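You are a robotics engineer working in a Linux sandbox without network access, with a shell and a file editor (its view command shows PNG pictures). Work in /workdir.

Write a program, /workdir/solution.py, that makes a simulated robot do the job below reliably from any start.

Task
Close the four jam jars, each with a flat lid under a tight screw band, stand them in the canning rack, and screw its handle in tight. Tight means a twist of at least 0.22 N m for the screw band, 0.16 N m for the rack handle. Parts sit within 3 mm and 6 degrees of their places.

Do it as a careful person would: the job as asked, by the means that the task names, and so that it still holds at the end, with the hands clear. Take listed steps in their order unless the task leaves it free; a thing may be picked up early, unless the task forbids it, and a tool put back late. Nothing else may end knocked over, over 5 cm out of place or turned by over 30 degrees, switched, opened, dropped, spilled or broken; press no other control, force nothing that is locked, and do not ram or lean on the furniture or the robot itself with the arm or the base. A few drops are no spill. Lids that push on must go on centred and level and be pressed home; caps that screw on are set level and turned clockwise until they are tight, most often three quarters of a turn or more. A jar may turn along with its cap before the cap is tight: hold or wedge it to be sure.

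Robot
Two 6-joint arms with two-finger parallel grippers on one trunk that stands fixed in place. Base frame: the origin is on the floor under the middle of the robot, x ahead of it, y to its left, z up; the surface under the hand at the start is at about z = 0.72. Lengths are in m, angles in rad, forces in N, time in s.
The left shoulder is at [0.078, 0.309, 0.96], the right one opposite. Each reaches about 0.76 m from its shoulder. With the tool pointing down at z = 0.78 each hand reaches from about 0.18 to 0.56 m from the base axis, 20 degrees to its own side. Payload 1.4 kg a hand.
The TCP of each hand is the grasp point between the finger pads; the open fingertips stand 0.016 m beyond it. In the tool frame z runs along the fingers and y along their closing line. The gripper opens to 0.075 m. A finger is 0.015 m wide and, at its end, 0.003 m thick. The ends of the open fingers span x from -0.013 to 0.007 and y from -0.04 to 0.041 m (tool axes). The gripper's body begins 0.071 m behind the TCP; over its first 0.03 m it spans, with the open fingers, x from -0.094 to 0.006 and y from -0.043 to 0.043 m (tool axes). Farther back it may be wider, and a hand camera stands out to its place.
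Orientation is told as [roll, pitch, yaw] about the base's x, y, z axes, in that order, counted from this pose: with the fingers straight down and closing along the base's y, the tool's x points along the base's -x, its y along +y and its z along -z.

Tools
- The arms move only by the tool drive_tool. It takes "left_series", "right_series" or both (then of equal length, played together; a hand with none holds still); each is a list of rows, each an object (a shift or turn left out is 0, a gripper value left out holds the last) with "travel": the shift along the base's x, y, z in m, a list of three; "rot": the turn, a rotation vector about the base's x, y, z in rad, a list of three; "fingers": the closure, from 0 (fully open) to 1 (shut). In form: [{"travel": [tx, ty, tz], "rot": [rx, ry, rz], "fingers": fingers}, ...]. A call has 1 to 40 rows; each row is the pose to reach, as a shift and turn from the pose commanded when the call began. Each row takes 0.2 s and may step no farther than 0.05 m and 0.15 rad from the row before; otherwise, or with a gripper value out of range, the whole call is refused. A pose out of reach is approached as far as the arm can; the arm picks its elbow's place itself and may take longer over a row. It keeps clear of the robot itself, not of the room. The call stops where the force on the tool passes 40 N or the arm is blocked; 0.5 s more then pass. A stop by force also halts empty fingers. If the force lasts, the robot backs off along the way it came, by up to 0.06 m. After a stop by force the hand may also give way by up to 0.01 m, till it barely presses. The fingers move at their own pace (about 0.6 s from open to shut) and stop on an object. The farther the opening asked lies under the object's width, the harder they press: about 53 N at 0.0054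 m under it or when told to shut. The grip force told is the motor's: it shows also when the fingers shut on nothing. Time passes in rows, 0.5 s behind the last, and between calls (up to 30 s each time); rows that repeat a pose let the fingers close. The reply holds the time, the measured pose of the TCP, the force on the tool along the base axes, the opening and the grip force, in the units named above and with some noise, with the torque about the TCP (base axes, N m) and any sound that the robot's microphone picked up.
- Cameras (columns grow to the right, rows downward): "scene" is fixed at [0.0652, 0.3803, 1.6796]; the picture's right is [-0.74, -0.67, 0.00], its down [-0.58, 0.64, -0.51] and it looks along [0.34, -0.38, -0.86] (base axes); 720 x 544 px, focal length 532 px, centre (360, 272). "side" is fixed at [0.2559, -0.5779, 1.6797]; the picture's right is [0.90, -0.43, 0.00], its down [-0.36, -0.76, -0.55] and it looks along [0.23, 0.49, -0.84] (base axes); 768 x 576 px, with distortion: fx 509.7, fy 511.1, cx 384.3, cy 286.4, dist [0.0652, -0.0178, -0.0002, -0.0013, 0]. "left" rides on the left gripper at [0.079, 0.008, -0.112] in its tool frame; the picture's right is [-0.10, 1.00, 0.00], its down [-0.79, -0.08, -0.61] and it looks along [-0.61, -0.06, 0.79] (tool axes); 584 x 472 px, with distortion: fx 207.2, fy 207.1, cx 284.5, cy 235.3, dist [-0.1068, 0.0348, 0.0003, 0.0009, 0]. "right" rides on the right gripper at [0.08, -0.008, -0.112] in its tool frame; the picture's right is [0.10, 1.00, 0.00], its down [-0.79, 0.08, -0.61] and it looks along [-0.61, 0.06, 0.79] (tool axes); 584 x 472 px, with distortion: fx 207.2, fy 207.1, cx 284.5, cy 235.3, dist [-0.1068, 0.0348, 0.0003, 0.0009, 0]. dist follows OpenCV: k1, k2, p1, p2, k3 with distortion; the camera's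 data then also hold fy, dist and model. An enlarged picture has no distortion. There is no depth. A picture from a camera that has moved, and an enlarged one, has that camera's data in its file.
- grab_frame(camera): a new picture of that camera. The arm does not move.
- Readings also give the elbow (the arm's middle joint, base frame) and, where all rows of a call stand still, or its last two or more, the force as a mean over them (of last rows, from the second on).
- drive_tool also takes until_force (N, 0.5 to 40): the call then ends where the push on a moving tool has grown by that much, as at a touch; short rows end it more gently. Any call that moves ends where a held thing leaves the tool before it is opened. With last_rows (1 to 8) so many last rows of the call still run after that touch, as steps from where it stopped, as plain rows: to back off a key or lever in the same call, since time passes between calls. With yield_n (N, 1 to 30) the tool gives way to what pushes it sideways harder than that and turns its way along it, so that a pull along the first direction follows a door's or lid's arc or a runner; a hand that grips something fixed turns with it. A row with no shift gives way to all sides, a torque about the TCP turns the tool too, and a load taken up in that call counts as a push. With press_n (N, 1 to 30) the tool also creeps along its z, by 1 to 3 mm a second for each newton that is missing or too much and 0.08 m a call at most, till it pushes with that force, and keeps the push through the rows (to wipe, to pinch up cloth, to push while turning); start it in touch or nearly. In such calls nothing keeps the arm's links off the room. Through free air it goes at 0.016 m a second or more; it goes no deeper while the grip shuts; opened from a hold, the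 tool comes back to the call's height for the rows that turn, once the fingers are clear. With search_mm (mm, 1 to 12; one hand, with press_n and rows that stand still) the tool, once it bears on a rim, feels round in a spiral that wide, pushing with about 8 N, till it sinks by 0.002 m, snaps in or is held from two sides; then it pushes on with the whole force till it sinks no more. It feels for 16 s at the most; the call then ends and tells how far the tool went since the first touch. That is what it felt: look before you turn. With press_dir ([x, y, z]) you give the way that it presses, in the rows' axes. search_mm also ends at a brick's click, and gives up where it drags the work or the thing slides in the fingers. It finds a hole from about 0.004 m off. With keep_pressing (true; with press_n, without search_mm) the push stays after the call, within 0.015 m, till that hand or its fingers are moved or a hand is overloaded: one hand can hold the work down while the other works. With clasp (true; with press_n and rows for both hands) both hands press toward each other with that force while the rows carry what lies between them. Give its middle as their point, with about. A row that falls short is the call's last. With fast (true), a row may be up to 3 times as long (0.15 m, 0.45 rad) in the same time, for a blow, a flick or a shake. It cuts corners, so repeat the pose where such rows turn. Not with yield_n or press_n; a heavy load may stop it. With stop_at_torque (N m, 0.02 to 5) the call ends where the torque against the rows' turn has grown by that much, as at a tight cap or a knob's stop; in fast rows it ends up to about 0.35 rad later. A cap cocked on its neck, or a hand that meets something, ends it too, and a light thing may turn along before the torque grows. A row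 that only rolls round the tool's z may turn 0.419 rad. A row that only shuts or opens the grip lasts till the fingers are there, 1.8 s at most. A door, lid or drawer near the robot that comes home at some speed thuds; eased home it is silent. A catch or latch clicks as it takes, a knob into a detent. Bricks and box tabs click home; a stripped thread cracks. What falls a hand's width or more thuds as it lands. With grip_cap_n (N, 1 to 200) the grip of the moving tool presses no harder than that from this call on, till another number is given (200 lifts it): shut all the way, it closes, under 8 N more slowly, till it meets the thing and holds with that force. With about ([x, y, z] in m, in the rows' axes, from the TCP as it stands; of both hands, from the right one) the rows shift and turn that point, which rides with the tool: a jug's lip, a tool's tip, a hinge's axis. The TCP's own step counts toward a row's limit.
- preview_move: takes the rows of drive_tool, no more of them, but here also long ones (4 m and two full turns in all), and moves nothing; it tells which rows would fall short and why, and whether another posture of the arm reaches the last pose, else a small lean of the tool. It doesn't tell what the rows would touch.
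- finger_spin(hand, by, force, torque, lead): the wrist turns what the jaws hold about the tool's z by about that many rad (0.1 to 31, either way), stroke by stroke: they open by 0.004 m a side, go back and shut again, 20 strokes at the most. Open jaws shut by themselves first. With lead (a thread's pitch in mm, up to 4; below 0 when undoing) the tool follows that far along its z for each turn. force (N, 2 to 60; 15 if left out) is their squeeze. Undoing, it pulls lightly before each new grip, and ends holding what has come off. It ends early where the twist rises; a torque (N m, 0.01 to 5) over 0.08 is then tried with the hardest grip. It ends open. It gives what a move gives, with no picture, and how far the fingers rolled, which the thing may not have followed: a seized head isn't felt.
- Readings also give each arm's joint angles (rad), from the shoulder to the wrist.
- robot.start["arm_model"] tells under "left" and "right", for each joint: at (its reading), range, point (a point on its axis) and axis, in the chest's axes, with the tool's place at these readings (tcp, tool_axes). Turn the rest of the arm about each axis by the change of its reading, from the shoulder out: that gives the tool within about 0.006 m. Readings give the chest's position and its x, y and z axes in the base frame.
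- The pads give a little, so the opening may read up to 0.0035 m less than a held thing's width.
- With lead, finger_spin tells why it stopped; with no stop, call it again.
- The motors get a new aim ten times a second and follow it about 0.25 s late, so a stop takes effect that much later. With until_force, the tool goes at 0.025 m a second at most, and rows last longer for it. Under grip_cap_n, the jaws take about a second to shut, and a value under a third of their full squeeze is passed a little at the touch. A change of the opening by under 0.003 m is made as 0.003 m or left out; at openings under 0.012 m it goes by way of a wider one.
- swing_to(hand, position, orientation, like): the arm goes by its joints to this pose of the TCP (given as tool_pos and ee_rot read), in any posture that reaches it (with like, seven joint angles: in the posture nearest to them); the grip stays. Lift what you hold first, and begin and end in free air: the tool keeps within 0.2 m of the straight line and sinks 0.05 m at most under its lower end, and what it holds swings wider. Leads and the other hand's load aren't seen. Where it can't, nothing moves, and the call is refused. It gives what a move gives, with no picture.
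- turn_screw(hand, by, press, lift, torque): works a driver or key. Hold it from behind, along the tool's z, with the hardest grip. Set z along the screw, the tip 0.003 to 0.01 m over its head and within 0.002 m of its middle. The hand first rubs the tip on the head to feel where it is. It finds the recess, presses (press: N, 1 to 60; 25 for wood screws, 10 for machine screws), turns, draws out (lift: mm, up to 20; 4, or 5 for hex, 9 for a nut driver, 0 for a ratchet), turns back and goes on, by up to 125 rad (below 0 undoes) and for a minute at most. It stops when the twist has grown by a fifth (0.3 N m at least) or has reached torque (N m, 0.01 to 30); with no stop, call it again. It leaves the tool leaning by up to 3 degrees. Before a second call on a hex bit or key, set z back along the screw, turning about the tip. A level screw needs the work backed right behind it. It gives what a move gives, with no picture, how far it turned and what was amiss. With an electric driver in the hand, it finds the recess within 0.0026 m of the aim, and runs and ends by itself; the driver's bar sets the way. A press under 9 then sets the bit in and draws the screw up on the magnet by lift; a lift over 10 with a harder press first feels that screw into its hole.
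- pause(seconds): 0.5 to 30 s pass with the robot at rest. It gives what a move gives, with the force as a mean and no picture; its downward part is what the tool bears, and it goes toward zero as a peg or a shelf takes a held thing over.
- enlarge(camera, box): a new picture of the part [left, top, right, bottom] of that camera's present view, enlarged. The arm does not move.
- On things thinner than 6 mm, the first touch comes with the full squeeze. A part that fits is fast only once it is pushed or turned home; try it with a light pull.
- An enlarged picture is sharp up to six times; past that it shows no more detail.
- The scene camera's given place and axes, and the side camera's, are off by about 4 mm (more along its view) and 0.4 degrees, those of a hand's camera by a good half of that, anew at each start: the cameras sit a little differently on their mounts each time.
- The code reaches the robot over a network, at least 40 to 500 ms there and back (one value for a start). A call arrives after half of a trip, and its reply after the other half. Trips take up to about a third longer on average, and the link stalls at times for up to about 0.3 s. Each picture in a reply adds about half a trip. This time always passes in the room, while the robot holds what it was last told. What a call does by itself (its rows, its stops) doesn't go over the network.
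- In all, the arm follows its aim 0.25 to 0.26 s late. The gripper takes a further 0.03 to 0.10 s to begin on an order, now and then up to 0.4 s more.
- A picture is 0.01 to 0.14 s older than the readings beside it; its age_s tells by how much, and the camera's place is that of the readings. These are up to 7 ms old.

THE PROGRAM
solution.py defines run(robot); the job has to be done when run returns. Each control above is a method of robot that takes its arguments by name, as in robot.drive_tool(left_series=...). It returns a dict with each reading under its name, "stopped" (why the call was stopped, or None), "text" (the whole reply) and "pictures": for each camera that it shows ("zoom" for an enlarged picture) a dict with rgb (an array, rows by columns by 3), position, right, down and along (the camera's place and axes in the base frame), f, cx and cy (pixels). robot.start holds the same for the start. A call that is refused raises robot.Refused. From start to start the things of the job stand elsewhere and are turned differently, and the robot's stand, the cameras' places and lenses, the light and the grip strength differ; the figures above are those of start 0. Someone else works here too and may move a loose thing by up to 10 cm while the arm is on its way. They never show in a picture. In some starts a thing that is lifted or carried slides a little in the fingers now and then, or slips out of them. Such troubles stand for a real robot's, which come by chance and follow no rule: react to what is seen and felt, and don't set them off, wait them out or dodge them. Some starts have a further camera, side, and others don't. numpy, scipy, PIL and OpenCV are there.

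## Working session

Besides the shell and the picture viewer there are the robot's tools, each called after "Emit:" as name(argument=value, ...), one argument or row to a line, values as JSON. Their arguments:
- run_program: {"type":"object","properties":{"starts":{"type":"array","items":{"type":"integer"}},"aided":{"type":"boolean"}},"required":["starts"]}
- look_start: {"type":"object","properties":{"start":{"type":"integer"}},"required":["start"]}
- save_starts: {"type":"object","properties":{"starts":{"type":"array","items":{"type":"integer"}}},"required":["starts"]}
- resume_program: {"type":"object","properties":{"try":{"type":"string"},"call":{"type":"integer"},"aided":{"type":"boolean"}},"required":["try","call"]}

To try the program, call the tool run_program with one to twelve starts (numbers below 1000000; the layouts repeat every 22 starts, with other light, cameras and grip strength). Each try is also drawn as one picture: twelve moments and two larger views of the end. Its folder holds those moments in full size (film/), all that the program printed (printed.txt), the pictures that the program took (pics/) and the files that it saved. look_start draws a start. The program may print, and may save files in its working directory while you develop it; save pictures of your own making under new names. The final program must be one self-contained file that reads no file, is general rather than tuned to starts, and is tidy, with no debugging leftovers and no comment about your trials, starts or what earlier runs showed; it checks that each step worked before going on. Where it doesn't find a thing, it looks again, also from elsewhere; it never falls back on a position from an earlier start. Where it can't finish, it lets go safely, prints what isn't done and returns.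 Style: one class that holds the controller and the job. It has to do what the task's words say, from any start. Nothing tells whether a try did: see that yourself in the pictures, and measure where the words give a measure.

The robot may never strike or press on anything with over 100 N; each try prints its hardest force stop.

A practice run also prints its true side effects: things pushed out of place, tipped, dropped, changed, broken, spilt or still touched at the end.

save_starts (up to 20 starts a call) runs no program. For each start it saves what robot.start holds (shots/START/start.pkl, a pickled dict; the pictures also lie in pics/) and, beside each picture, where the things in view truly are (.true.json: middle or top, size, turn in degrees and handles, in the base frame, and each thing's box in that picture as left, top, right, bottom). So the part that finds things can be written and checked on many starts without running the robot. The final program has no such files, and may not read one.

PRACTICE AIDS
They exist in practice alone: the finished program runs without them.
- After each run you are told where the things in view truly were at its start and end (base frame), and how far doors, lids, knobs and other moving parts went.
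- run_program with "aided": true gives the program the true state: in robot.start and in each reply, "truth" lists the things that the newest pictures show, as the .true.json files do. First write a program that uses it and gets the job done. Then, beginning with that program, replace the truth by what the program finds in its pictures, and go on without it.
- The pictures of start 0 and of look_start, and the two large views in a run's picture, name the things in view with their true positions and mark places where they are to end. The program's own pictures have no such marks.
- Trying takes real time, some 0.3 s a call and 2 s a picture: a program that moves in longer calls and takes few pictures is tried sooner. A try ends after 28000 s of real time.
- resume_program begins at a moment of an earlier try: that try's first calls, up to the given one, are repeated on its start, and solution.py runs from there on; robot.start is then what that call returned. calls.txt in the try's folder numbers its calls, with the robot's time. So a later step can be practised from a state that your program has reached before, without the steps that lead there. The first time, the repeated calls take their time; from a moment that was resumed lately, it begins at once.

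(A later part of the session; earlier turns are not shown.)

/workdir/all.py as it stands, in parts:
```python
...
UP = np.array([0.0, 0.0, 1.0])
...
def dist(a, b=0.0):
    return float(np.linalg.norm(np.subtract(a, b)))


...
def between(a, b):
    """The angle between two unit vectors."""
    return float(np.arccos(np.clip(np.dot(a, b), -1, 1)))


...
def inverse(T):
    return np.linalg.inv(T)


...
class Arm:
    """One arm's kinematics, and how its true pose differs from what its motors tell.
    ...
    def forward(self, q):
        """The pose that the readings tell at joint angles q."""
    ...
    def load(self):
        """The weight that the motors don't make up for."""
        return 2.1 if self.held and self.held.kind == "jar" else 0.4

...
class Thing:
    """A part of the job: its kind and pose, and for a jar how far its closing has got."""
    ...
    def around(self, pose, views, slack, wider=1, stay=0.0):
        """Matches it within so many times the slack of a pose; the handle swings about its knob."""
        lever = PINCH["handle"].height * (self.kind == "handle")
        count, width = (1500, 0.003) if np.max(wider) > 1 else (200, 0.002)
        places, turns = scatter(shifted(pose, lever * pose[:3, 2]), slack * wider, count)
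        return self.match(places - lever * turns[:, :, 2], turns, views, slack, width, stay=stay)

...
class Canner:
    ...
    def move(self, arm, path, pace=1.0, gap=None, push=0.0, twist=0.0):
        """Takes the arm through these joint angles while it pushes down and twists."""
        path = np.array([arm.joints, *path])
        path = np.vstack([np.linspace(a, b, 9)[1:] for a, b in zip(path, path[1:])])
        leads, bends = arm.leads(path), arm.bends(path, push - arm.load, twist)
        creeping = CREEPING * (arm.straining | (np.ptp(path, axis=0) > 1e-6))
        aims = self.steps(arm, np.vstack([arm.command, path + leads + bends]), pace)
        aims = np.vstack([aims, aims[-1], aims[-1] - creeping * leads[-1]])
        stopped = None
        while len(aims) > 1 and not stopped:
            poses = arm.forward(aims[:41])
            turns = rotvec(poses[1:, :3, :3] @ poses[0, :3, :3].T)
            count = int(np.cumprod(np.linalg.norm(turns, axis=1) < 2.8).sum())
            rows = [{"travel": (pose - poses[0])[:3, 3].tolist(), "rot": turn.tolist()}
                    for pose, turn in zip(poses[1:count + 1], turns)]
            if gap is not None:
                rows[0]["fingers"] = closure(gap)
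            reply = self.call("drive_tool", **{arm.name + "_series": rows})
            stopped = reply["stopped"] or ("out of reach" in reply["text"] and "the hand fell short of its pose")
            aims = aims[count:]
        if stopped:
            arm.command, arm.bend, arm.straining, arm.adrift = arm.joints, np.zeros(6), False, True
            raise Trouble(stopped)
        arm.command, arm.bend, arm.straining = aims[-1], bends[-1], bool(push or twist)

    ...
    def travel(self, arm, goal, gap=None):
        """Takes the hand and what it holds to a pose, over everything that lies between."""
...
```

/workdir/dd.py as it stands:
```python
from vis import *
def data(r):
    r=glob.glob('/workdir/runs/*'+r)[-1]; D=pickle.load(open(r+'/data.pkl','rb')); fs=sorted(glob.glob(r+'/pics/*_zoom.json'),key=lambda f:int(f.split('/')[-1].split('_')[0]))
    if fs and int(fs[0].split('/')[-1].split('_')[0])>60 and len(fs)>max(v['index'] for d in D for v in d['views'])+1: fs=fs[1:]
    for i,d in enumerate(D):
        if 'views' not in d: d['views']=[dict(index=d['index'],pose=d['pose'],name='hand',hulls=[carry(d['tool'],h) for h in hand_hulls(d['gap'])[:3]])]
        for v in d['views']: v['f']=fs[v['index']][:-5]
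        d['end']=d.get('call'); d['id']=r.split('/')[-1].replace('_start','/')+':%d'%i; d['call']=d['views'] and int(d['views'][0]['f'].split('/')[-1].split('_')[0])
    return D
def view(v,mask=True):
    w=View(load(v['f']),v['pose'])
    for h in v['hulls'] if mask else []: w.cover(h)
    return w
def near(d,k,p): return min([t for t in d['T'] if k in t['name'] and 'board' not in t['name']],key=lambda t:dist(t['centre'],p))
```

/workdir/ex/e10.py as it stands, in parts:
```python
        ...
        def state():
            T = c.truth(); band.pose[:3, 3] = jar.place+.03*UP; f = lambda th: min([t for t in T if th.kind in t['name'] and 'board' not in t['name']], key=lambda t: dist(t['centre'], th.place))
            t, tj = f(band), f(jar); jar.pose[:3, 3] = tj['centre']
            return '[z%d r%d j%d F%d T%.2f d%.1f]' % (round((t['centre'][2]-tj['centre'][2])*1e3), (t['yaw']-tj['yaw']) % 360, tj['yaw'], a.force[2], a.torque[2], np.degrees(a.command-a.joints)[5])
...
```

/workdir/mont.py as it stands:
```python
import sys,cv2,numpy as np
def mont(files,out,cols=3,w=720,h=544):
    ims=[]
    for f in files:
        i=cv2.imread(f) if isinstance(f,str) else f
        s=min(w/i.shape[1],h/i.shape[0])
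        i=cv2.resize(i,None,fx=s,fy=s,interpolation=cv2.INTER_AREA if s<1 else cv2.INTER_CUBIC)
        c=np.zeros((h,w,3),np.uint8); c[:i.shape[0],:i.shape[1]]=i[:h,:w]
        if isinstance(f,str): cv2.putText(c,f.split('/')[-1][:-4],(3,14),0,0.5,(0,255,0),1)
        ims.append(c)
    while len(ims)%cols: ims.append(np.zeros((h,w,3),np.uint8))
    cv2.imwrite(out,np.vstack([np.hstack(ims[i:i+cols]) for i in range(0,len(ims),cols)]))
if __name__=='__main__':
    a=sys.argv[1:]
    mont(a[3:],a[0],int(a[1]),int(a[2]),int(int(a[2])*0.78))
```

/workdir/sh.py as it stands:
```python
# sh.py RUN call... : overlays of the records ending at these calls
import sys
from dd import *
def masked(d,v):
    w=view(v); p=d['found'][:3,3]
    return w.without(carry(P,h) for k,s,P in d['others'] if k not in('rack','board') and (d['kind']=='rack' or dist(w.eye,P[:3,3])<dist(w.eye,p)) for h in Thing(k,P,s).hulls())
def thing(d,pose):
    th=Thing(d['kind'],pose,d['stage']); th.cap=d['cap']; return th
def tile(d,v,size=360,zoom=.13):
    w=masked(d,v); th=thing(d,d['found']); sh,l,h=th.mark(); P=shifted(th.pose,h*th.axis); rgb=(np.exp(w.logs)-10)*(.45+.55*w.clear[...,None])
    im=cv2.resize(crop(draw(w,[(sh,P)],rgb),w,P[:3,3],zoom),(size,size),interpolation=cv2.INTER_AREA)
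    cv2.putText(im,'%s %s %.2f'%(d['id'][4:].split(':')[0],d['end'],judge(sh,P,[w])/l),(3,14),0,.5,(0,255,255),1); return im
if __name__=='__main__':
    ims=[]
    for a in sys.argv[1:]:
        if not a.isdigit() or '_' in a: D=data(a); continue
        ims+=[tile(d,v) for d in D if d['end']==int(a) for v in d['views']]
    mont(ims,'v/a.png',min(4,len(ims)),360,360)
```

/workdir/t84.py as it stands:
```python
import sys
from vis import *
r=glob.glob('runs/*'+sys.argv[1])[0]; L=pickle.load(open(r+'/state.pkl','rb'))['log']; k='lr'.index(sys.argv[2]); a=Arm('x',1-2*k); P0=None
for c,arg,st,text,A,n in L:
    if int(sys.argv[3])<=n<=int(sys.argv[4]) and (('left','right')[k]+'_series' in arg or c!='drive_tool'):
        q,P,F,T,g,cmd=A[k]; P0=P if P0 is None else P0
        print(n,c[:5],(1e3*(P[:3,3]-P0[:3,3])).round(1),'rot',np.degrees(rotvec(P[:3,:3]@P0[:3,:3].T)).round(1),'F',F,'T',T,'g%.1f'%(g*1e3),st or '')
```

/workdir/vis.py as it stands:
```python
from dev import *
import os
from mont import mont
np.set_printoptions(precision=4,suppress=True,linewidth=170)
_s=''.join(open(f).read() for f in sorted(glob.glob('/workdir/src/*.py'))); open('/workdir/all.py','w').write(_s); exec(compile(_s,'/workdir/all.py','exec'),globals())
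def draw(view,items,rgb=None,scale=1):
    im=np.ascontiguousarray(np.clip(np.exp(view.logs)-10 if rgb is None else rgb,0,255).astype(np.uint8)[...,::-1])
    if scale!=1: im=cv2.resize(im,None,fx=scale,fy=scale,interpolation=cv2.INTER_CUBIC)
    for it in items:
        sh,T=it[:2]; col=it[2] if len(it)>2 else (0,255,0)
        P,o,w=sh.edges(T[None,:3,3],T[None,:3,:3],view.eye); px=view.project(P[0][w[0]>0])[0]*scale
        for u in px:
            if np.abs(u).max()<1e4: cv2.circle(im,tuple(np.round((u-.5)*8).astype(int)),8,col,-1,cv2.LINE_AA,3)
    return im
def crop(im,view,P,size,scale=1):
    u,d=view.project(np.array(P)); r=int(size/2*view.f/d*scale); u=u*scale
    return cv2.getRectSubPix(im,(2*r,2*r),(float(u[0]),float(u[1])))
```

```bash
cd /workdir && grep -n 'gauge\|!!\|sight handle\|grasp right handle\|grasp left handle' runs/035_start187/log.txt | tail -22 | head -14 | cut -c1-175; export OMP_NUM_THREADS=1; python3 - <<'EOF'
from sh import *
ims=[]
for r,c in (('035_start187',614),('035_start187',758),('035_start188',696),('035_start193',692)):
    D=[d for d in data(r) if d['tag']=='gauge']; d=min(D,key=lambda d:abs(d['end']-c)); vs=d['views']
    V=[v for i,v in enumerate(vs) if i and vs[i-1]['name']==v['name'] and dist(vs[i-1]['pose'][:3,3],v['pose'][:3,3])<.002]
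    T=[tile(d,v,300,.16) for v in V]; ims+=T+[T[0]*0]*(4-len(T)); print(d['end'],[v['name'] for v in vs])
mont(ims,'v/a.png',4,300,300)
EOF
```

```text
179:601    grasp right handle [ 0.622 -0.49   0.749] gap 30.8 lean 35 to axis -45
181:614    gauge v6 2.2 foot -2.1 -5.4 68.1 moved -0.6 -1.8 -5.5 tilt 0.9/4 relerr 1.1 -1.6 -1.9
187:661    gauge v4 2.4 foot -1.7 1.5 74.9 moved -0.5 -1.3 1.1 tilt 1.4/5 relerr 1.4 -1.1 0.8
191:697    gauge v4 2.4 foot -0.1 2.2 77.3 moved -2.2 1.8 -0.1 tilt 0.6/4 relerr 2.1 -0.3 1.2
196:739    gauge v4 2.3 foot 2.1 -10.3 76.0 moved 2.0 -6.9 1.1 tilt 5.9/3 relerr 2.1 -4.5 0.7
198:758    gauge v8 1.8 foot -2.4 -2.5 9.7 moved 0.5 -0.4 1.1 tilt 0.8/9 relerr 3.7 -4.7 -2.3
200:762    sight handle  1.1 v1 moved 19.0 -27.0 0.1  err 17.9 -29.0 17.1 tilt 2/36 | rack -1.0 -2.0 -34.0
201:762 !! the handle isn't where it was @screw_in/regrip/take
204:798 !! the handle isn't seen @steps_left
207:830 !! the handle isn't seen @steps_left
210:861 !! the handle isn't seen @steps_left
214:874    sight handle  1.3 v1 moved 0.3 -4.0 1.3  err 43.8 -20.0 1.3 tilt 46/36 | rack -1.0 -2.0 -34.0
216:887    grasp left handle [ 0.558 -0.097  0.772] gap 44.0 lean 42 to axis 38
217:887 !! the hand doesn't get to the handle @mount/fetch/take/grasp/grasp
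614 [None, None, 'right', 'right', 'left', 'left']
758 [None, None, 'right', 'right', 'left', 'left', 'left', 'left']
696 [None, None, 'right', 'left', 'left', 'left', 'left']
692 [None, None, 'right', 'left', 'left', 'left', 'left']
```

View /workdir/v/a.png

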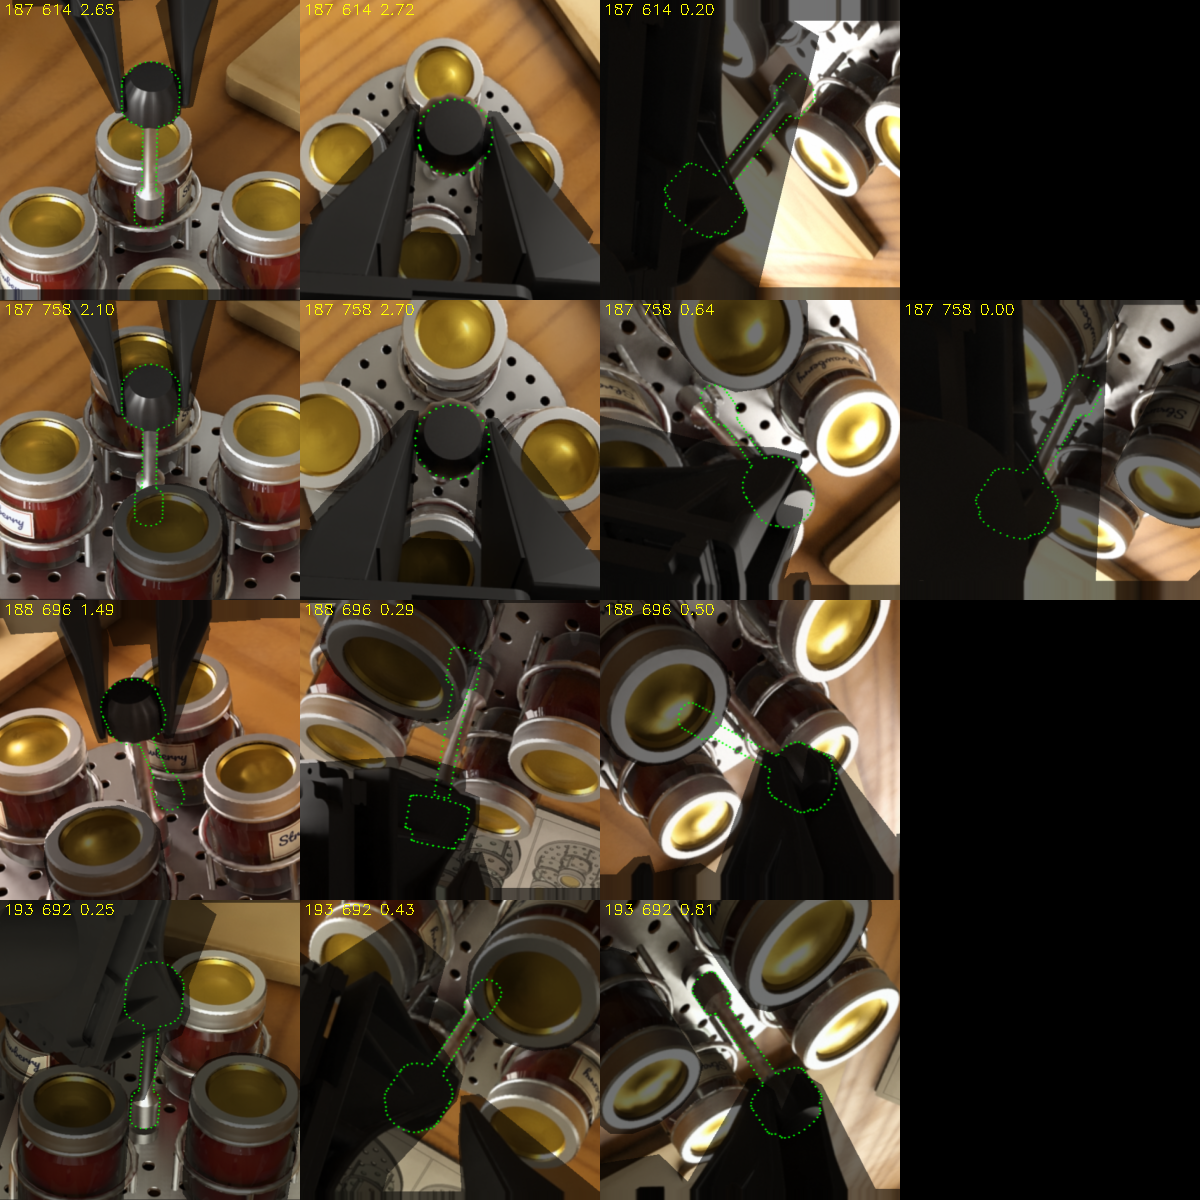

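```bash
cd /workdir
grep -A22 -m1 '^2[2-6][0-9] step' runs/035_start177/log.txt | cut -c1-170; echo; grep -B12 -A8 '^462 !!' runs/035_start184/log.txt | cut -c1-170; grep -A4 '^742 ' runs/035_start184/log.txt | cut -c1-170; python3 t84.py "035_start184" r 741 756 | cut -c1-150
```

```text
231 step 566.1 [0, 0, 3, 0]
235    sight lid  2.3 v1 moved 3.2 -0.3 1.7  err 1.6 -0.4 2.3
238    grasp left lid [0.553 0.248 0.749] gap 49.0 lean 0 to axis -0
240    grip lid  1.9 slid -0.4 1.0 -0.0 0.3deg err 2.6 0.8 1.8 | jar 4.0 23.0 -65.0
241    sight jar  2.2 v1 moved 2.0 2.4 0.4  err 2.0 -0.0 1.1
247    sight lid  2.3 v1 moved -0.3 -0.0 -7.0  err 2.5 0.4 1.5 | jar 1.0 1.0 -33.0
247 step 599.8 [0, 1, 3, 0]
249    sight band  1.9 v1 moved 2.3 -1.2 -0.8  err 1.8 -1.6 1.4 tilt 33/26
251    grasp left band [0.406 0.297 0.74 ] gap 55.7 lean 10 to axis -30
254    grip band  1.8 slid 0.2 -0.4 3.2 1.2deg err 2.2 1.3 -1.9 tilt 1/12 | jar -1.0 -13.0 -71.0
255    sight jar 1 1.8 v1 moved -1.2 -0.2 1.4  err 0.7 -0.2 2.5 | lid -1.0 -1.0 33.0
258    grip band  2.0 slid 1.2 0.2 -1.5 0.9deg err 1.7 0.0 -0.2 tilt 0/5 | jar 1.0 3.0 -44.0
261    grip band  1.9 slid 0.1 -0.1 0.2 0.2deg err 1.9 -0.7 -0.2 tilt 1/5 | jar -2.0 -16.0 -74.0
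262    sight jar 1 1.9 v1 moved -0.1 -0.8 -0.1  err 0.6 -1.0 2.4 | lid 0.0 -1.0 33.0
266    grip band  2.0 slid 0.2 -0.1 0.0 0.9deg err 1.8 -1.6 -0.2 tilt 1/4 | jar 2.0 2.0 -42.0 t1
269    grip band  2.0 slid 0.1 0.4 0.0 0.5deg err 1.9 -0.0 0.7 tilt 1/4 | jar 0.0 -14.0 -73.0
270    sight jar 1 1.5 v1 moved -0.9 -0.0 0.0  err -0.3 -1.0 2.4 | lid -1.0 -1.0 33.0
274    grip band  1.9 slid -0.3 -0.0 0.4 0.3deg err 1.5 -0.7 -0.6 tilt 1/4 | jar 4.0 2.0 -42.0 t1
277    grip band  2.0 slid 0.6 -0.3 -0.7 0.4deg err 1.5 -0.1 0.1 tilt 2/5 | jar 2.0 -13.0 -72.0
278    sight jar 1 1.5 v1 moved -3.1 -0.8 1.1  err -3.4 -1.7 3.5 | lid -5.0 -2.0 34.0 t4
283    grip band  2.0 slid -0.1 -0.1 0.1 0.1deg err 2.2 -0.6 -0.5 tilt 2/4 | jar 8.0 4.0 -43.0
284    thread 33 calls -2.8 -3.0 54.3
284 !! the band doesn't go over the jar's neck @cover/thread/thread

427    sight jar 2 1.9 v1 moved -0.1 -0.5 0.0 cap 28.6 err 1.4 -1.2 0.0 | lid 0.0 0.0 33.0 | band 0.0 0.0 30.0
433    grasp right jar [ 0.306 -0.343  0.753] gap 55.5 lean 0 to axis -0
435    grip jar 2 1.6 slid -1.5 0.1 0.5 0.3deg err 0.5 -0.1 1.4 tilt 24/24 | lid -8.0 -11.0 30.0 t24 | band -6.0 -10.0 28.0 t24
439    strain -0deg 0.43 -0.33
445    grip jar 2 1.6 slid -0.3 -0.1 0.7 0.3deg err 2.2 -1.1 -1.8 tilt 1/1 | lid 0.0 -1.0 33.0 t1 | band 0.0 -1.0 30.0 t1
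450    sight jar 2 1.7 v1 moved -1.3 -0.4 -1.3 cap 30.0 err 1.0 -1.1 -1.3 | lid 0.0 0.0 33.0 | band 0.0 0.0 30.0
450 step 1226.7 [3, 3, 0, 3]
453    sight lid  2.5 v1 moved 1.4 0.6 0.0  err 0.3 1.6 -1.8
457    grasp left lid [0.562 0.202 0.745] gap 49.0 lean 15 to axis -15
459    grip lid  2.1 slid 0.2 -0.1 0.7 0.3deg err -1.4 -1.0 -1.5 tilt 0/1 | jar -8.0 -28.0 -66.0
460    sight jar  2.2 v1 moved -1.4 -7.1 -0.1  err -2.7 0.8 -0.6 tilt 180/0
462    stop stopped in row 40 (left hand): the force on the tool passed its limit 
462 !! stopped in row 40 (left hand): the force on the to @cover/hover/guide
470 survey 3 views 0s missing [0, 0, 0, 0]
470     old lid  [0.562 0.202 0.745] err -5.4 1.3 4.6 tilt 15/43
470 step 1285.4 [3, 3, 0, 3]
471    stop stopped in row 11 (left hand): the held thing left the tool; the comma
471 !! stopped in row 11 (left hand): the held thing left @cover/bring/travel
483 survey 5 views 4s missing [0, 0, 0, 0]
483     new lid  [0.307 0.399 0.72 ] err -4.0 0.7 -1.5 tilt 0/180
483 step 1314.8 [3, 3, 0, 3]
742    sight handle  2.2 v1 moved -3.4 -0.7 1.1  err 0.3 0.2 -0.5 | rack 0.0 0.0 -50.0
755    settle 12 7.3 [ 0.46 -0.03  0.82]
755    grasp right handle [ 0.468 -0.027  0.787] gap 55.9 lean 7 to axis 7
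755 !! the hand doesn't get to the handle @screw_in/regrip/take/grasp/grasp
770 survey 5 views 8s missing [0, 0, 0, 0]
741 drive [0. 0. 0.] rot [0. 0. 0.] F [ 1.2  0.4 -0.2] T [0.03 0.   0.04] g55.9 
743 drive [ -3.4  -2.  -48.1] rot [-0.3  0.8 -0.3] F [-0.9 -0.8  0.8] T [ 0.02 -0.01 -0.02] g55.9 
744 drive [ -3.3  -0.3 -40.3] rot [ 0.5 -0.2 -0.3] F [1.  1.5 0.1] T [-0.01 -0.01  0.01] g55.9 
745 drive [ -5.6  -2.2 -42.2] rot [ 0.3 -0.  -0.3] F [ 0.  -0.1 -0.8] T [-0.02 -0.02 -0.01] g55.9 
746 drive [ -4.5  -1.3 -41.2] rot [ 0.8 -0.6 -0.3] F [-0.4 -0.5 -0.5] T [0.02 0.   0.  ] g55.9 
747 drive [ -5.6  -2.2 -45. ] rot [ 0.7 -0.5 -0.3] F [-0.4 -0.3 -1. ] T [0.01 0.01 0.  ] g55.9 
748 drive [ -5.1  -1.8 -41.7] rot [ 1.2 -1.1 -0.3] F [ 0.5  0.7 -0.2] T [ 0.   -0.01  0.  ] g55.9 
749 drive [ -4.9  -1.7 -42.7] rot [ 1.5 -1.4 -0.3] F [-0.5  0.2 -0.5] T [ 0.01  0.03 -0.01] g55.9 
750 drive [ -5.   -2.1 -42.4] rot [ 1.6 -1.8 -0.3] F [-1.   0.1 -1.3] T [0. 0. 0.] g55.9 
751 drive [ -4.1  -1.3 -41.4] rot [ 2.  -2.3 -0.4] F [-0.3 -0.8 -1. ] T [0.   0.02 0.  ] g55.9 
752 drive [ -5.6  -3.8 -46.1] rot [ 1.8 -2.  -0.5] F [ 0.5  1.2 -1.2] T [-0.03  0.    0.  ] g55.9 
753 drive [ -7.4  -2.1 -43.4] rot [ 2.1 -2.4 -0.3] F [ 1.2  0.2 -0.8] T [ 0.   -0.02  0.  ] g55.9 
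754 drive [ -5.2  -0.4 -42.7] rot [ 2.7 -3.1 -0.2] F [2.3 0.9 0.8] T [-0.04 -0.01 -0.01] g55.9 
755 drive [ -6.1  -1.9 -42.2] rot [ 2.9 -3.3 -0.3] F [-0.1 -0.7  0.4] T [ 0.02 -0.01  0.02] g55.9 
756 pause [ -5.9  -1.8 -42. ] rot [ 2.9 -3.4 -0.3] F [-0.2  0.1 -0.7] T [-0.03 -0.02 -0.01] g55.9 
```

```bash
cd /workdir && cat > t85.py <<'EOF'
import sys
from vis import *
r=glob.glob('runs/*'+sys.argv[1])[0]; L=pickle.load(open(r+'/state.pkl','rb'))['log']; k='lr'.index(sys.argv[2])
for c,arg,st,text,A,n in L:
    if int(sys.argv[3])<=n<=int(sys.argv[4]) and (('left','right')[k]+'_series' in arg or c!='drive_tool'):
        q,P,F,T,g,cmd=A[k]
        print(n,c[:5],(1e3*P[:3,3]).round(1),'q',(1e3*q).round().astype(int),'cmd before',(1e3*cmd).round().astype(int))
EOF
python3 t85.py 035_start184 r 738 757; python3 - <<'EOF'
import pickle,glob,numpy as np
for run in ('033','035'):
    S=np.array([s for f in glob.glob('/workdir/runs/%s_*/state.pkl'%run) for s in pickle.load(open(f,'rb'))['settles']])
    for w in sorted(set(S[:,2])):
        s=S[S[:,2]==w]; print(run,w,len(s),'calls mean %.1f'%s[:,0].mean(),'>=12: %d'%(s[:,0]>=12).sum(),'miss>3mm %d'%(s[:,1]>.003).sum())
EOF
grep -h 'held thing left' runs/0{28,32,33,35}_*/log.txt | grep '!!' | sed 's/.*@//' | sort | uniq -c
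```

```text
739 drive [467.6 -23.2 825.7] q [  917   950  1316   822  2279 -1529] cmd before [  914   973  1267   861  2266 -1526]
740 drive [466.6 -25.6 853.7] q [  917   881  1328   866  2286 -1538] cmd before [  914   973  1267   861  2266 -1526]
741 drive [469.4 -29.5 865.4] q [  658   920   918  1218  1468 -1271] cmd before [  916   873  1266   917  2284 -1529]
743 drive [466.1 -31.5 817.3] q [  659   949  1058  1064  1463 -1265] cmd before [  651   943   861  1258  1448 -1266]
744 drive [466.1 -29.8 825.1] q [  665   918  1080  1049  1466 -1262] cmd before [  655   969  1020  1100  1451 -1261]
745 drive [463.8 -31.7 823.1] q [  661   910  1104  1037  1466 -1264] cmd before [  667   910  1039  1082  1452 -1261]
746 drive [464.9 -30.8 824.2] q [  661   900  1117  1021  1466 -1262] cmd before [  658   900  1057  1066  1452 -1261]
747 drive [463.8 -31.7 820.4] q [  661   900  1133  1007  1466 -1262] cmd before [  658   900  1068  1055  1452 -1261]
748 drive [464.3 -31.3 823.7] q [  661   884  1149   993  1466 -1262] cmd before [  658   900  1085  1038  1452 -1261]
749 drive [464.5 -31.1 822.7] q [  661   878  1164   977  1466 -1262] cmd before [  657   875  1103  1024  1452 -1261]
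750 drive [464.4 -31.6 822.9] q [  661   869  1180   963  1468 -1262] cmd before [  657   875  1116  1010  1452 -1261]
751 drive [465.3 -30.8 824. ] q [  662   862  1189   951  1468 -1260] cmd before [  656   857  1136   994  1452 -1261]
752 drive [463.8 -33.3 819.3] q [  659   862  1209   936  1466 -1262] cmd before [  656   857  1146   980  1452 -1261]
753 drive [462.1 -31.6 822. ] q [  668   847  1225   926  1468 -1260] cmd before [  656   857  1159   968  1452 -1261]
754 drive [464.2 -29.9 822.7] q [  667   841  1233   907  1466 -1260] cmd before [  668   835  1179   953  1452 -1261]
755 drive [463.3 -31.3 823.2] q [  662   829  1253   895  1466 -1260] cmd before [  668   835  1186   943  1452 -1261]
756 pause [463.5 -31.3 823.4] q [  662   829  1252   896  1466 -1260] cmd before [  658   819  1208   924  1452 -1261]
757 pause [463.7 -31.5 823.5] q [  662   829  1252   896  1466 -1262] cmd before [  658   819  1208   924  1452 -1261]
033 0.0005 119 calls mean 4.8 >=12: 10 miss>3mm 3
033 0.0012 51 calls mean 2.1 >=12: 0 miss>3mm 0
033 0.0015 570 calls mean 2.8 >=12: 32 miss>3mm 30
033 0.002 49 calls mean 0.6 >=12: 0 miss>3mm 0
035 0.0005 123 calls mean 4.2 >=12: 6 miss>3mm 2
035 0.0012 77 calls mean 1.4 >=12: 0 miss>3mm 0
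035 0.0015 502 calls mean 1.7 >=12: 9 miss>3mm 9
035 0.002 45 calls mean 0.8 >=12: 0 miss>3mm 0
      5 bench/put/bring/travel
      1 cover/bring/travel
      3 mount/bring/travel
      4 rack_jar/bring/travel
      1 rack_jar/fetch/put/bring/travel
      3 screw_on/tighten/travel
```

```bash
cd /workdir && cat > t86.py <<'EOF'
# tracked command minus reading, in Cartesian, along the run
import sys
from vis import *
for r in sorted(glob.glob('runs/'+sys.argv[1]+'*')):
  L=pickle.load(open(r+'/state.pkl','rb'))['log']
  for k in range(2):
    a=Arm('x',1-2*k); D=[];N=[]
    for e,f in zip(L,L[1:]):
        if ('left','right')[k]+'_series' in e[1]:
            q=e[4][k][0]; cmd=f[4][k][5]; D.append((a.forward(cmd)-a.forward(q))[:3,3]*1e3); N.append(e[5])
    D=np.array(D); N=np.array(N)
    print(r[-3:],'lr'[k],' '.join('%d:%.0f,%.0f,%.0f'%(b,*np.median(D[(N>=b)&(N<b+130)],0)) for b in range(0,N.max(),130) if ((N>=b)&(N<b+130)).sum()>8), [e[5] for e in L if e[0]=='swing_to' and e[1]['hand'][0]=='lr'[k]])
EOF
python3 t86.py 035 | cut -c1-200
```

```text
177 l 0:-0,-1,0 130:-1,0,-3 260:1,0,1 390:1,1,-1 520:1,0,-2 [4]
177 r 0:-1,1,0 130:1,1,-1 [6]
178 l 0:-0,-1,-0 260:-0,-0,-1 390:2,-0,-1 520:0,-1,1 [4]
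178 r 0:-0,0,-1 130:2,-0,-0 260:2,-1,-0 390:-1,0,-3 520:2,1,0 650:-12,-7,-35 780:-12,-8,-34 [6]
180 l 0:-1,-1,1 260:0,-1,-2 390:1,-0,-0 520:3,-1,2 650:3,-2,3 780:0,-2,1 [4]
180 r 0:-0,1,-0 130:2,0,-0 260:2,1,0 520:2,2,2 650:-0,0,-1 780:-10,-8,-27 910:-10,-8,-27 [6]
181 l 0:-0,-2,-0 130:0,-1,-1 260:2,-1,0 520:2,-4,3 650:0,-1,2 [4, 695, 709]
181 r 0:0,1,-0 130:0,2,2 260:1,-0,-0 390:2,0,-0 520:2,1,1 650:1,0,-1 [6, 420, 536]
183 l 0:-0,0,-0 130:-1,-2,2 260:-1,-1,-4 390:1,-1,-1 520:3,-1,1 650:3,-4,4 [4, 91]
183 r 0:-1,2,-2 130:-2,1,-2 260:-1,1,-1 390:-2,2,4 520:0,2,1 650:-1,-0,-5 780:-11,-7,-31 910:-11,-7,-30 [6, 712]
184 l 0:-0,-0,-0 130:-1,-0,-3 260:1,0,0 390:-0,-1,-1 520:1,0,-1 650:1,-1,0 [4, 29, 467, 475, 645]
184 r 0:-0,0,0 130:2,1,4 260:1,0,4 390:2,-0,4 520:3,1,7 650:4,4,13 780:4,4,13 910:3,4,11 [6]
187 l 0:-0,-0,0 130:0,-1,-1 390:1,-1,0 520:-0,-1,1 650:0,0,0 780:-1,-2,-5 910:-1,-0,-4 [4, 611, 661, 697, 739]
187 r 0:-1,1,-0 130:0,1,-2 260:1,0,1 390:1,0,1 520:2,1,2 650:2,0,7 780:-0,0,-1 910:-0,-0,-2 [6]
188 l 0:-0,-1,-0 130:1,0,-1 260:-0,-0,-3 390:2,-0,-1 650:-0,-1,0 [4, 705]
188 r 0:0,0,-1 130:0,1,-1 260:2,1,0 390:1,1,-0 520:4,2,4 650:1,-0,0 [6, 765]
189 l 0:1,-1,1 130:1,-1,0 260:-0,-0,0 520:2,-2,1 [4]
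189 r 0:-1,-1,0 130:-1,1,-1 260:0,-1,-1 390:2,-0,-0 520:3,1,1 650:-4,-3,-11 780:-11,-6,-33 [6]
191 l 0:-0,-1,1 260:-0,-0,-2 390:1,1,-0 520:1,-4,10 650:-2,-4,9 [4]
191 r 0:-0,0,-2 130:2,-0,1 260:2,1,0 390:1,1,2 520:3,1,2 650:-1,-1,-5 780:-34,-21,-61 910:-35,-21,-59 [6, 581, 625, 671]
193 l 0:-1,-0,-0 130:-1,-1,-3 260:0,0,-1 390:2,-0,1 520:2,-3,6 650:-0,-0,-2 [4]
193 r 0:1,-0,0 130:1,0,1 260:-0,0,0 390:-0,1,-2 520:3,1,2 650:2,2,-3 [6]
197 l 0:-1,-0,-0 130:0,-0,-1 390:0,-1,-2 520:1,-1,1 650:-1,-1,0 780:-1,-2,-2 [4, 758, 775]
197 r 0:1,0,2 130:-1,1,-3 260:2,-1,-1 390:1,-1,-0 520:1,0,-0 650:2,-0,-0 780:-3,-2,-27 910:-3,-2,-26 [6]
```

```bash
cd /workdir
grep -h 'thread [0-9]* calls' runs/0{32,33,35}_*/log.txt | awk '{print $3}' | sort -n | uniq -c | tr '\n' ';'; echo; cat > t87.py <<'EOF'
# band in hand: tilt estimate vs truth
from sh import *
import sys
rows=[]
for r in sorted(glob.glob('runs/03[35]_*'))[int(sys.argv[1])::2]:
    D=data(r[5:]); 
    for p,d in zip(D,D[1:]):
        if d['tag']!='held' or d['kind']!='band': continue
        T=[t for t in d['T'] if 'band' in t['name']]
        if not T: continue
        t=near(d,'band',d['found'][:3,3]); w=masked(d,d['views'][0]); w.pose=inverse(d['tool'])@w.pose; g=inverse(d['tool'])@d['guess']; th=Thing('band',g); out=[]
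        for pitch,wide in ((.02,0),(.1,0),(.1,3),(.3,1)):
            slack=np.array([.004,.001,.004,.005,pitch,.005])
            P,pl=th.around(g,[w],slack,[1,1,1,1,wide,1] if wide>1 else 1,0 if wide else 30); P=d['tool']@P
            out+=[np.degrees(between(P[:3,2],UP)),pl]
        rows.append((int(r[-3:]),d['end'],p['kind']=='band' and p['tag']=='sight',t['tilt'],*out))
pickle.dump(rows,open('bt%s.pkl'%sys.argv[1],'wb'))
EOF
export OMP_NUM_THREADS=1; (python3 t87.py 0 & python3 t87.py 1; wait); python3 - <<'EOF'
import pickle,numpy as np
np.set_printoptions(precision=1,suppress=True,linewidth=170)
R=np.array(pickle.load(open('/workdir/bt0.pkl','rb'))+pickle.load(open('/workdir/bt1.pkl','rb')))
for f in (1,0):
    A=R[R[:,2]==f]; print('first' if f else 'later',len(A),'true tilt hist',np.bincount(A[:,3].astype(int)))
    for k in (4,6,8,10): e=A[:,k]-A[:,3]; print('  err mean %.2f sd %.2f max %.1f  plain %.2f'%(e.mean(),e.std(),abs(e).max(),A[:,k+1].mean()))
print(R[(R[:,3]>=4)|(R[:,8]>4.5)][:24])
EOF
```

```text
     14 7;     50 8;     36 9;     23 10;      9 11;      3 12;      1 13;      1 14;      1 16;      1 19;      1 27;      1 31;      1 32;      2 33;      2 34;      1 37;      1 40;
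first 94 true tilt hist [45 37  9  1  0  0  0  0  0  0  0  0  1  0  0  0  0  0  0  0  0  0  0  0  0  0  0  0  0  0  0  0  0  1]
  err mean -0.45 sd 3.15 max 28.5  plain 1.68
  err mean -0.08 sd 0.83 max 6.2  plain 1.69
  err mean 0.90 sd 3.06 max 13.0  plain 1.67
  err mean -0.00 sd 0.52 max 1.7  plain 1.69
later 163 true tilt hist [43 52  8 41 16  3]
  err mean -0.89 sd 1.35 max 4.7  plain 1.88
  err mean -0.79 sd 1.43 max 4.3  plain 1.88
  err mean -0.34 sd 1.61 max 11.4  plain 1.88
  err mean -0.73 sd 1.44 max 4.2  plain 1.88
[[156.  516.    1.    0.    0.7   1.6   0.6   1.6  10.2   1.4   0.7   1.6]
 [173.  146.    1.    1.    0.5   1.6   0.7   1.6  12.7   1.3   0.6   1.6]
 [177.  254.    1.   12.    1.1   1.8   9.8   1.8  10.8   1.8  10.8   1.8]
 [177.  258.    0.    5.    0.3   2.    1.2   2.    2.3   2.    1.3   2. ]
 [177.  261.    0.    5.    0.5   1.9   1.8   1.9   2.    1.9   1.6   1.9]
 [177.  266.    0.    4.    0.5   2.    0.4   2.    1.3   2.    0.9   2. ]
 [177.  269.    0.    4.    0.9   2.    0.6   2.    3.1   2.    0.9   2. ]
 [177.  274.    0.    4.    0.8   1.9   1.    1.9   0.5   2.    0.4   2. ]
 [177.  277.    0.    5.    1.6   2.    0.7   2.    0.8   2.    0.8   2. ]
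 [177.  283.    0.    4.    1.6   2.    1.6   2.    3.1   2.    1.1   2. ]
 [177.  293.    0.    4.    0.6   1.9   0.3   1.9   1.4   1.9   0.8   1.9]
 [177.  297.    0.    4.    1.5   2.    0.2   2.    1.4   2.    0.3   2. ]
 [177.  308.    0.    4.    0.6   2.    0.8   2.    1.    2.    0.7   2. ]
 [177.  313.    0.    4.    0.6   1.9   0.6   2.    1.1   1.9   0.5   2. ]
 [177.  316.    0.    4.    0.8   1.9   0.8   2.    1.6   2.    0.8   1.9]
 [177.  321.    0.    4.    1.    2.    0.4   2.    1.7   2.    0.6   2. ]
 [177.  337.    0.    4.    0.8   2.    0.2   2.    3.1   2.    0.4   2. ]
 [177.  340.    0.    4.    1.1   2.    0.9   2.    1.7   2.    0.5   2. ]
 [177.  348.    0.    4.    1.4   1.9   0.6   2.    1.4   1.9   0.6   1.9]
 [177.  370.    0.    3.    0.2   2.    1.4   2.    5.3   2.    1.6   2. ]
 [177.  446.    0.    4.    1.2   1.9   1.2   1.9   2.4   2.    1.6   2. ]
 [177.  461.    0.    4.    0.4   1.9   3.1   1.9   1.9   1.9   2.5   1.9]
 [177.  470.    0.    4.    0.9   2.    1.5   1.9   0.6   1.9   1.5   2. ]
 [177.  549.    0.    3.    1.8   2.    2.8   2.    4.6   2.    1.6   2. ]]
```

```bash
cd /workdir && sed -i "s/for pitch,wide in ((.02,0),(.1,0),(.1,3),(.3,1)):/for roll,pitch,wide in ((.005,.02,0),(.005,.3,0),(.05,.3,0),(.12,.3,0)):/; s/.004,.005,pitch,.005\]/.004,roll,pitch,roll]/; s/'band'/K/g; s/^rows=\[\]/rows=[]; K=sys.argv[2]/; s/np.degrees(between(P\[:3,2\],UP)),pl\]/np.degrees(between(P[:3,2],UP)),1e3*dist(P[:3,3],d['found'][:3,3])]/" t87.py; cat > t88.py <<'EOF'
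import pickle,numpy as np
np.set_printoptions(precision=1,suppress=True,linewidth=170)
R=np.array(pickle.load(open('/workdir/bt0.pkl','rb'))+pickle.load(open('/workdir/bt1.pkl','rb')))
for f in (1,0):
    A=R[R[:,2]==f]
    if not len(A): continue
    print('first' if f else 'later',len(A),'true tilt hist',np.bincount(A[:,3].astype(int))[:14])
    for k in (4,6,8,10): e=A[:,k]-A[:,3]; print('  err mean %.2f sd %.2f max %.1f  shift %.2f max %.1f'%(e.mean(),e.std(),abs(e).max(),A[:,k+1].mean(),A[:,k+1].max()))
print(R[(R[:,3]>=4)|(R[:,10]>4.5)][:8])
EOF
export OMP_NUM_THREADS=1; for K in band lid; do (python3 t87.py 0 $K & python3 t87.py 1 $K; wait); python3 t88.py; done
```

```text
first 94 true tilt hist [45 37  9  1  0  0  0  0  0  0  0  0  1  0]
  err mean -0.45 sd 3.15 max 28.5  shift 0.10 max 9.0
  err mean -0.01 sd 0.51 max 1.6  shift 0.17 max 1.9
  err mean 0.09 sd 0.45 max 1.4  shift 0.18 max 2.5
  err mean 0.11 sd 0.45 max 1.2  shift 0.18 max 2.3
later 163 true tilt hist [43 52  8 41 16  3]
  err mean -0.89 sd 1.35 max 4.7  shift 0.00 max 0.0
  err mean -0.76 sd 1.45 max 4.2  shift 0.17 max 0.9
  err mean -0.18 sd 0.94 max 3.7  shift 0.23 max 0.8
  err mean 0.44 sd 0.83 max 5.3  shift 0.31 max 0.8
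[[177.  254.    1.   12.    1.1   0.   10.8   1.9  11.6   2.5  11.3   2.3]
 [177.  258.    0.    5.    0.3   0.    1.3   0.1   4.1   0.6   4.6   0.7]
 [177.  261.    0.    5.    0.5   0.    1.6   0.1   3.    0.4   4.8   0.7]
 [177.  266.    0.    4.    0.5   0.    0.2   0.    2.4   0.2   5.    0.7]
 [177.  269.    0.    4.    0.9   0.    0.9   0.1   2.    0.2   4.1   0.5]
 [177.  274.    0.    4.    0.8   0.    0.4   0.1   4.7   0.7   5.1   0.8]
 [177.  277.    0.    5.    1.6   0.    0.8   0.1   4.    0.5   5.    0.6]
 [177.  283.    0.    4.    1.6   0.    0.5   0.1   1.9   0.1   5.2   0.6]]
first 95 true tilt hist [52 39  3  0  0  0  0  0  0  0  0  0  0  0]
  err mean -1.79 sd 18.34 max 179.6  shift 0.00 max 0.0
  err mean -1.37 sd 18.43 max 179.3  shift 0.28 max 5.1
  err mean -1.09 sd 18.45 max 178.6  shift 0.39 max 5.6
  err mean -1.20 sd 18.42 max 178.7  shift 0.31 max 4.3
later 1 true tilt hist [0 1]
  err mean -0.83 sd 0.00 max 0.8  shift 0.00 max 0.0
  err mean -0.56 sd 0.00 max 0.6  shift 0.08 max 0.1
  err mean -0.58 sd 0.00 max 0.6  shift 0.11 max 0.1
  err mean -0.70 sd 0.00 max 0.7  shift 0.13 max 0.1
[[183.  393.    1.    0.    0.3   0.    0.4   0.1   9.    5.   10.3   4.3]
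 [187.  130.    1.    0.    0.2   0.    1.8   1.2   6.6   2.3  13.7   2.8]
 [184.  491.    1.  180.    0.4   0.    0.7   0.    1.4   0.3   1.3   0.2]
 [197.  164.    1.    0.    0.8   0.    9.9   5.1   9.3   5.6  10.4   3.7]]
```

```bash
cd /workdir && export OMP_NUM_THREADS=1; sed -i "s/(.05,.3,0),(.12,.3,0)/(.07,.2,0),(.1,.3,0)/" t87.py; (python3 t87.py 0 band & python3 t87.py 1 band; wait); python3 t88.py | head -10; python3 - <<'EOF'
import pickle,numpy as np
np.set_printoptions(precision=1,suppress=True,linewidth=170)
R=np.array(pickle.load(open('/workdir/bt0.pkl','rb'))+pickle.load(open('/workdir/bt1.pkl','rb')))
print(R[(R[:,0]!=177)&((abs(R[:,10]-R[:,3])>1.8)|(R[:,3]>2))])
EOF
grep -h -B4 'thread \(1[3-9]\|2.\) calls' runs/0{32,33,35}_*/log.txt | cut -c1-150 | head -30
```

```text
first 94 true tilt hist [45 37  9  1  0  0  0  0  0  0  0  0  1  0]
  err mean -0.45 sd 3.15 max 28.5  shift 0.10 max 9.0
  err mean -0.01 sd 0.51 max 1.6  shift 0.17 max 1.9
  err mean 0.09 sd 0.48 max 1.3  shift 0.18 max 2.3
  err mean 0.11 sd 0.44 max 1.2  shift 0.18 max 2.5
later 163 true tilt hist [43 52  8 41 16  3]
  err mean -0.89 sd 1.35 max 4.7  shift 0.00 max 0.0
  err mean -0.76 sd 1.45 max 4.2  shift 0.17 max 0.9
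  err mean 0.07 sd 0.87 max 3.6  shift 0.25 max 0.8
  err mean 0.28 sd 0.74 max 4.0  shift 0.29 max 0.9
[[154.  277.    0.    0.    1.3   0.    1.8   0.4   1.9   0.4   1.9   0.4]
 [155.  407.    1.   33.    4.5   9.   31.9   1.1  31.7   0.7  32.9   0.7]
 [155.  415.    0.    1.    0.9   0.    4.5   0.9   4.6   0.8   5.    0.9]
 [161.  514.    1.    3.    2.2   0.    3.1   0.8   3.2   1.    3.    0.8]
 [174.  180.    0.    3.    2.6   0.    3.2   0.3   3.2   0.3   3.3   0.3]]
156    grasp left band [0.377 0.046 0.726] gap 55.9 lean 0 to axis -0
159    grip band  1.6 slid -1.9 1.1 -0.3 0.3deg err 1.4 3.5 -1.1 | jar -17.0 -14.0 -73.0
160    sight jar 1 1.8 v1 moved 0.0 0.9 -0.8  err 1.8 4.4 -0.3 | lid 0.0 1.0 33.0
168    grip band  1.8 slid 0.8 -0.2 0.0 0.1deg err 1.5 3.0 -0.9 | jar 0.0 0.0 -36.0
169    thread 13 calls -0.4 -0.4 35.6
--
525    grip band  1.8 slid -0.7 0.2 -0.1 1.1deg err -1.6 -1.1 -1.0 tilt 1/2 | jar -11.0 -20.0 -72.0
526    sight jar 1 2.7 v1 moved 0.1 0.5 -0.1  err -1.6 -0.9 0.5 | lid 0.0 0.0 33.0
534    settle 7 1.4 [0.31 0.1  0.82]
536    grip band  1.9 slid 0.1 0.1 0.6 0.2deg err -1.3 -2.1 -1.2 tilt 0/1 | jar -1.0 1.0 -37.0 t1
537    thread 14 calls -0.6 0.8 35.3
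--
180    grip band  1.7 slid -0.2 -0.1 0.5 0.2deg err 0.1 -1.0 -1.4 | jar -5.0 -3.0 -42.0
183    grip band  1.7 slid -0.1 0.6 -0.6 0.3deg err -0.7 -0.7 -1.2 | jar -9.0 -22.0 -75.0
184    sight jar 1 2.3 v1 moved -3.7 -3.7 -1.7  err -1.1 -2.6 0.8 | lid 0.0 -2.0 33.0
188    grip band  1.8 slid 0.5 -0.4 0.2 0.3deg err 0.0 -1.5 -1.0 tilt 1/1 | jar 0.0 0.0 -37.0 t1
189    thread 27 calls 2.4 2.2 35.4
--
264    grip band  1.7 slid 0.5 0.2 0.1 1.1deg err -0.8 -0.5 -1.9 | jar 1.0 1.0 -40.0
267    grip band  1.5 slid -0.5 -0.3 -0.1 0.4deg err -0.6 -0.2 -1.0 tilt 0/1 | jar -16.0 -11.0 -71.0
268    sight jar 1 1.6 v1 moved -3.0 -1.3 -0.3  err -2.5 -1.1 0.3 | lid -1.0 -1.0 33.0
275    grip band  1.7 slid -0.8 -0.1 0.5 0.5deg err -0.9 -0.3 -1.7 | jar -1.0 0.0 -36.0
276    thread 19 calls 0.3 0.7 35.0
--
379    grip band  1.9 slid 0.1 -0.1 0.1 0.3deg err 0.6 -0.7 -1.0 tilt 1/1 | jar -10.0 19.0 -73.0
380    sight jar 1 1.9 v1 moved 1.6 0.5 -0.3  err 0.5 0.1 0.2 | lid 0.0 0.0 33.0
388    settle 7 1.8 [ 0.31 -0.29  0.82]
391    grip band  1.9 slid -0.8 -0.2 -0.3 0.4deg err 0.2 0.3 -0.9 tilt 1/1 | jar -1.0 0.0 -36.0 t1
392    thread 16 calls 0.3 -1.0 35.5
```

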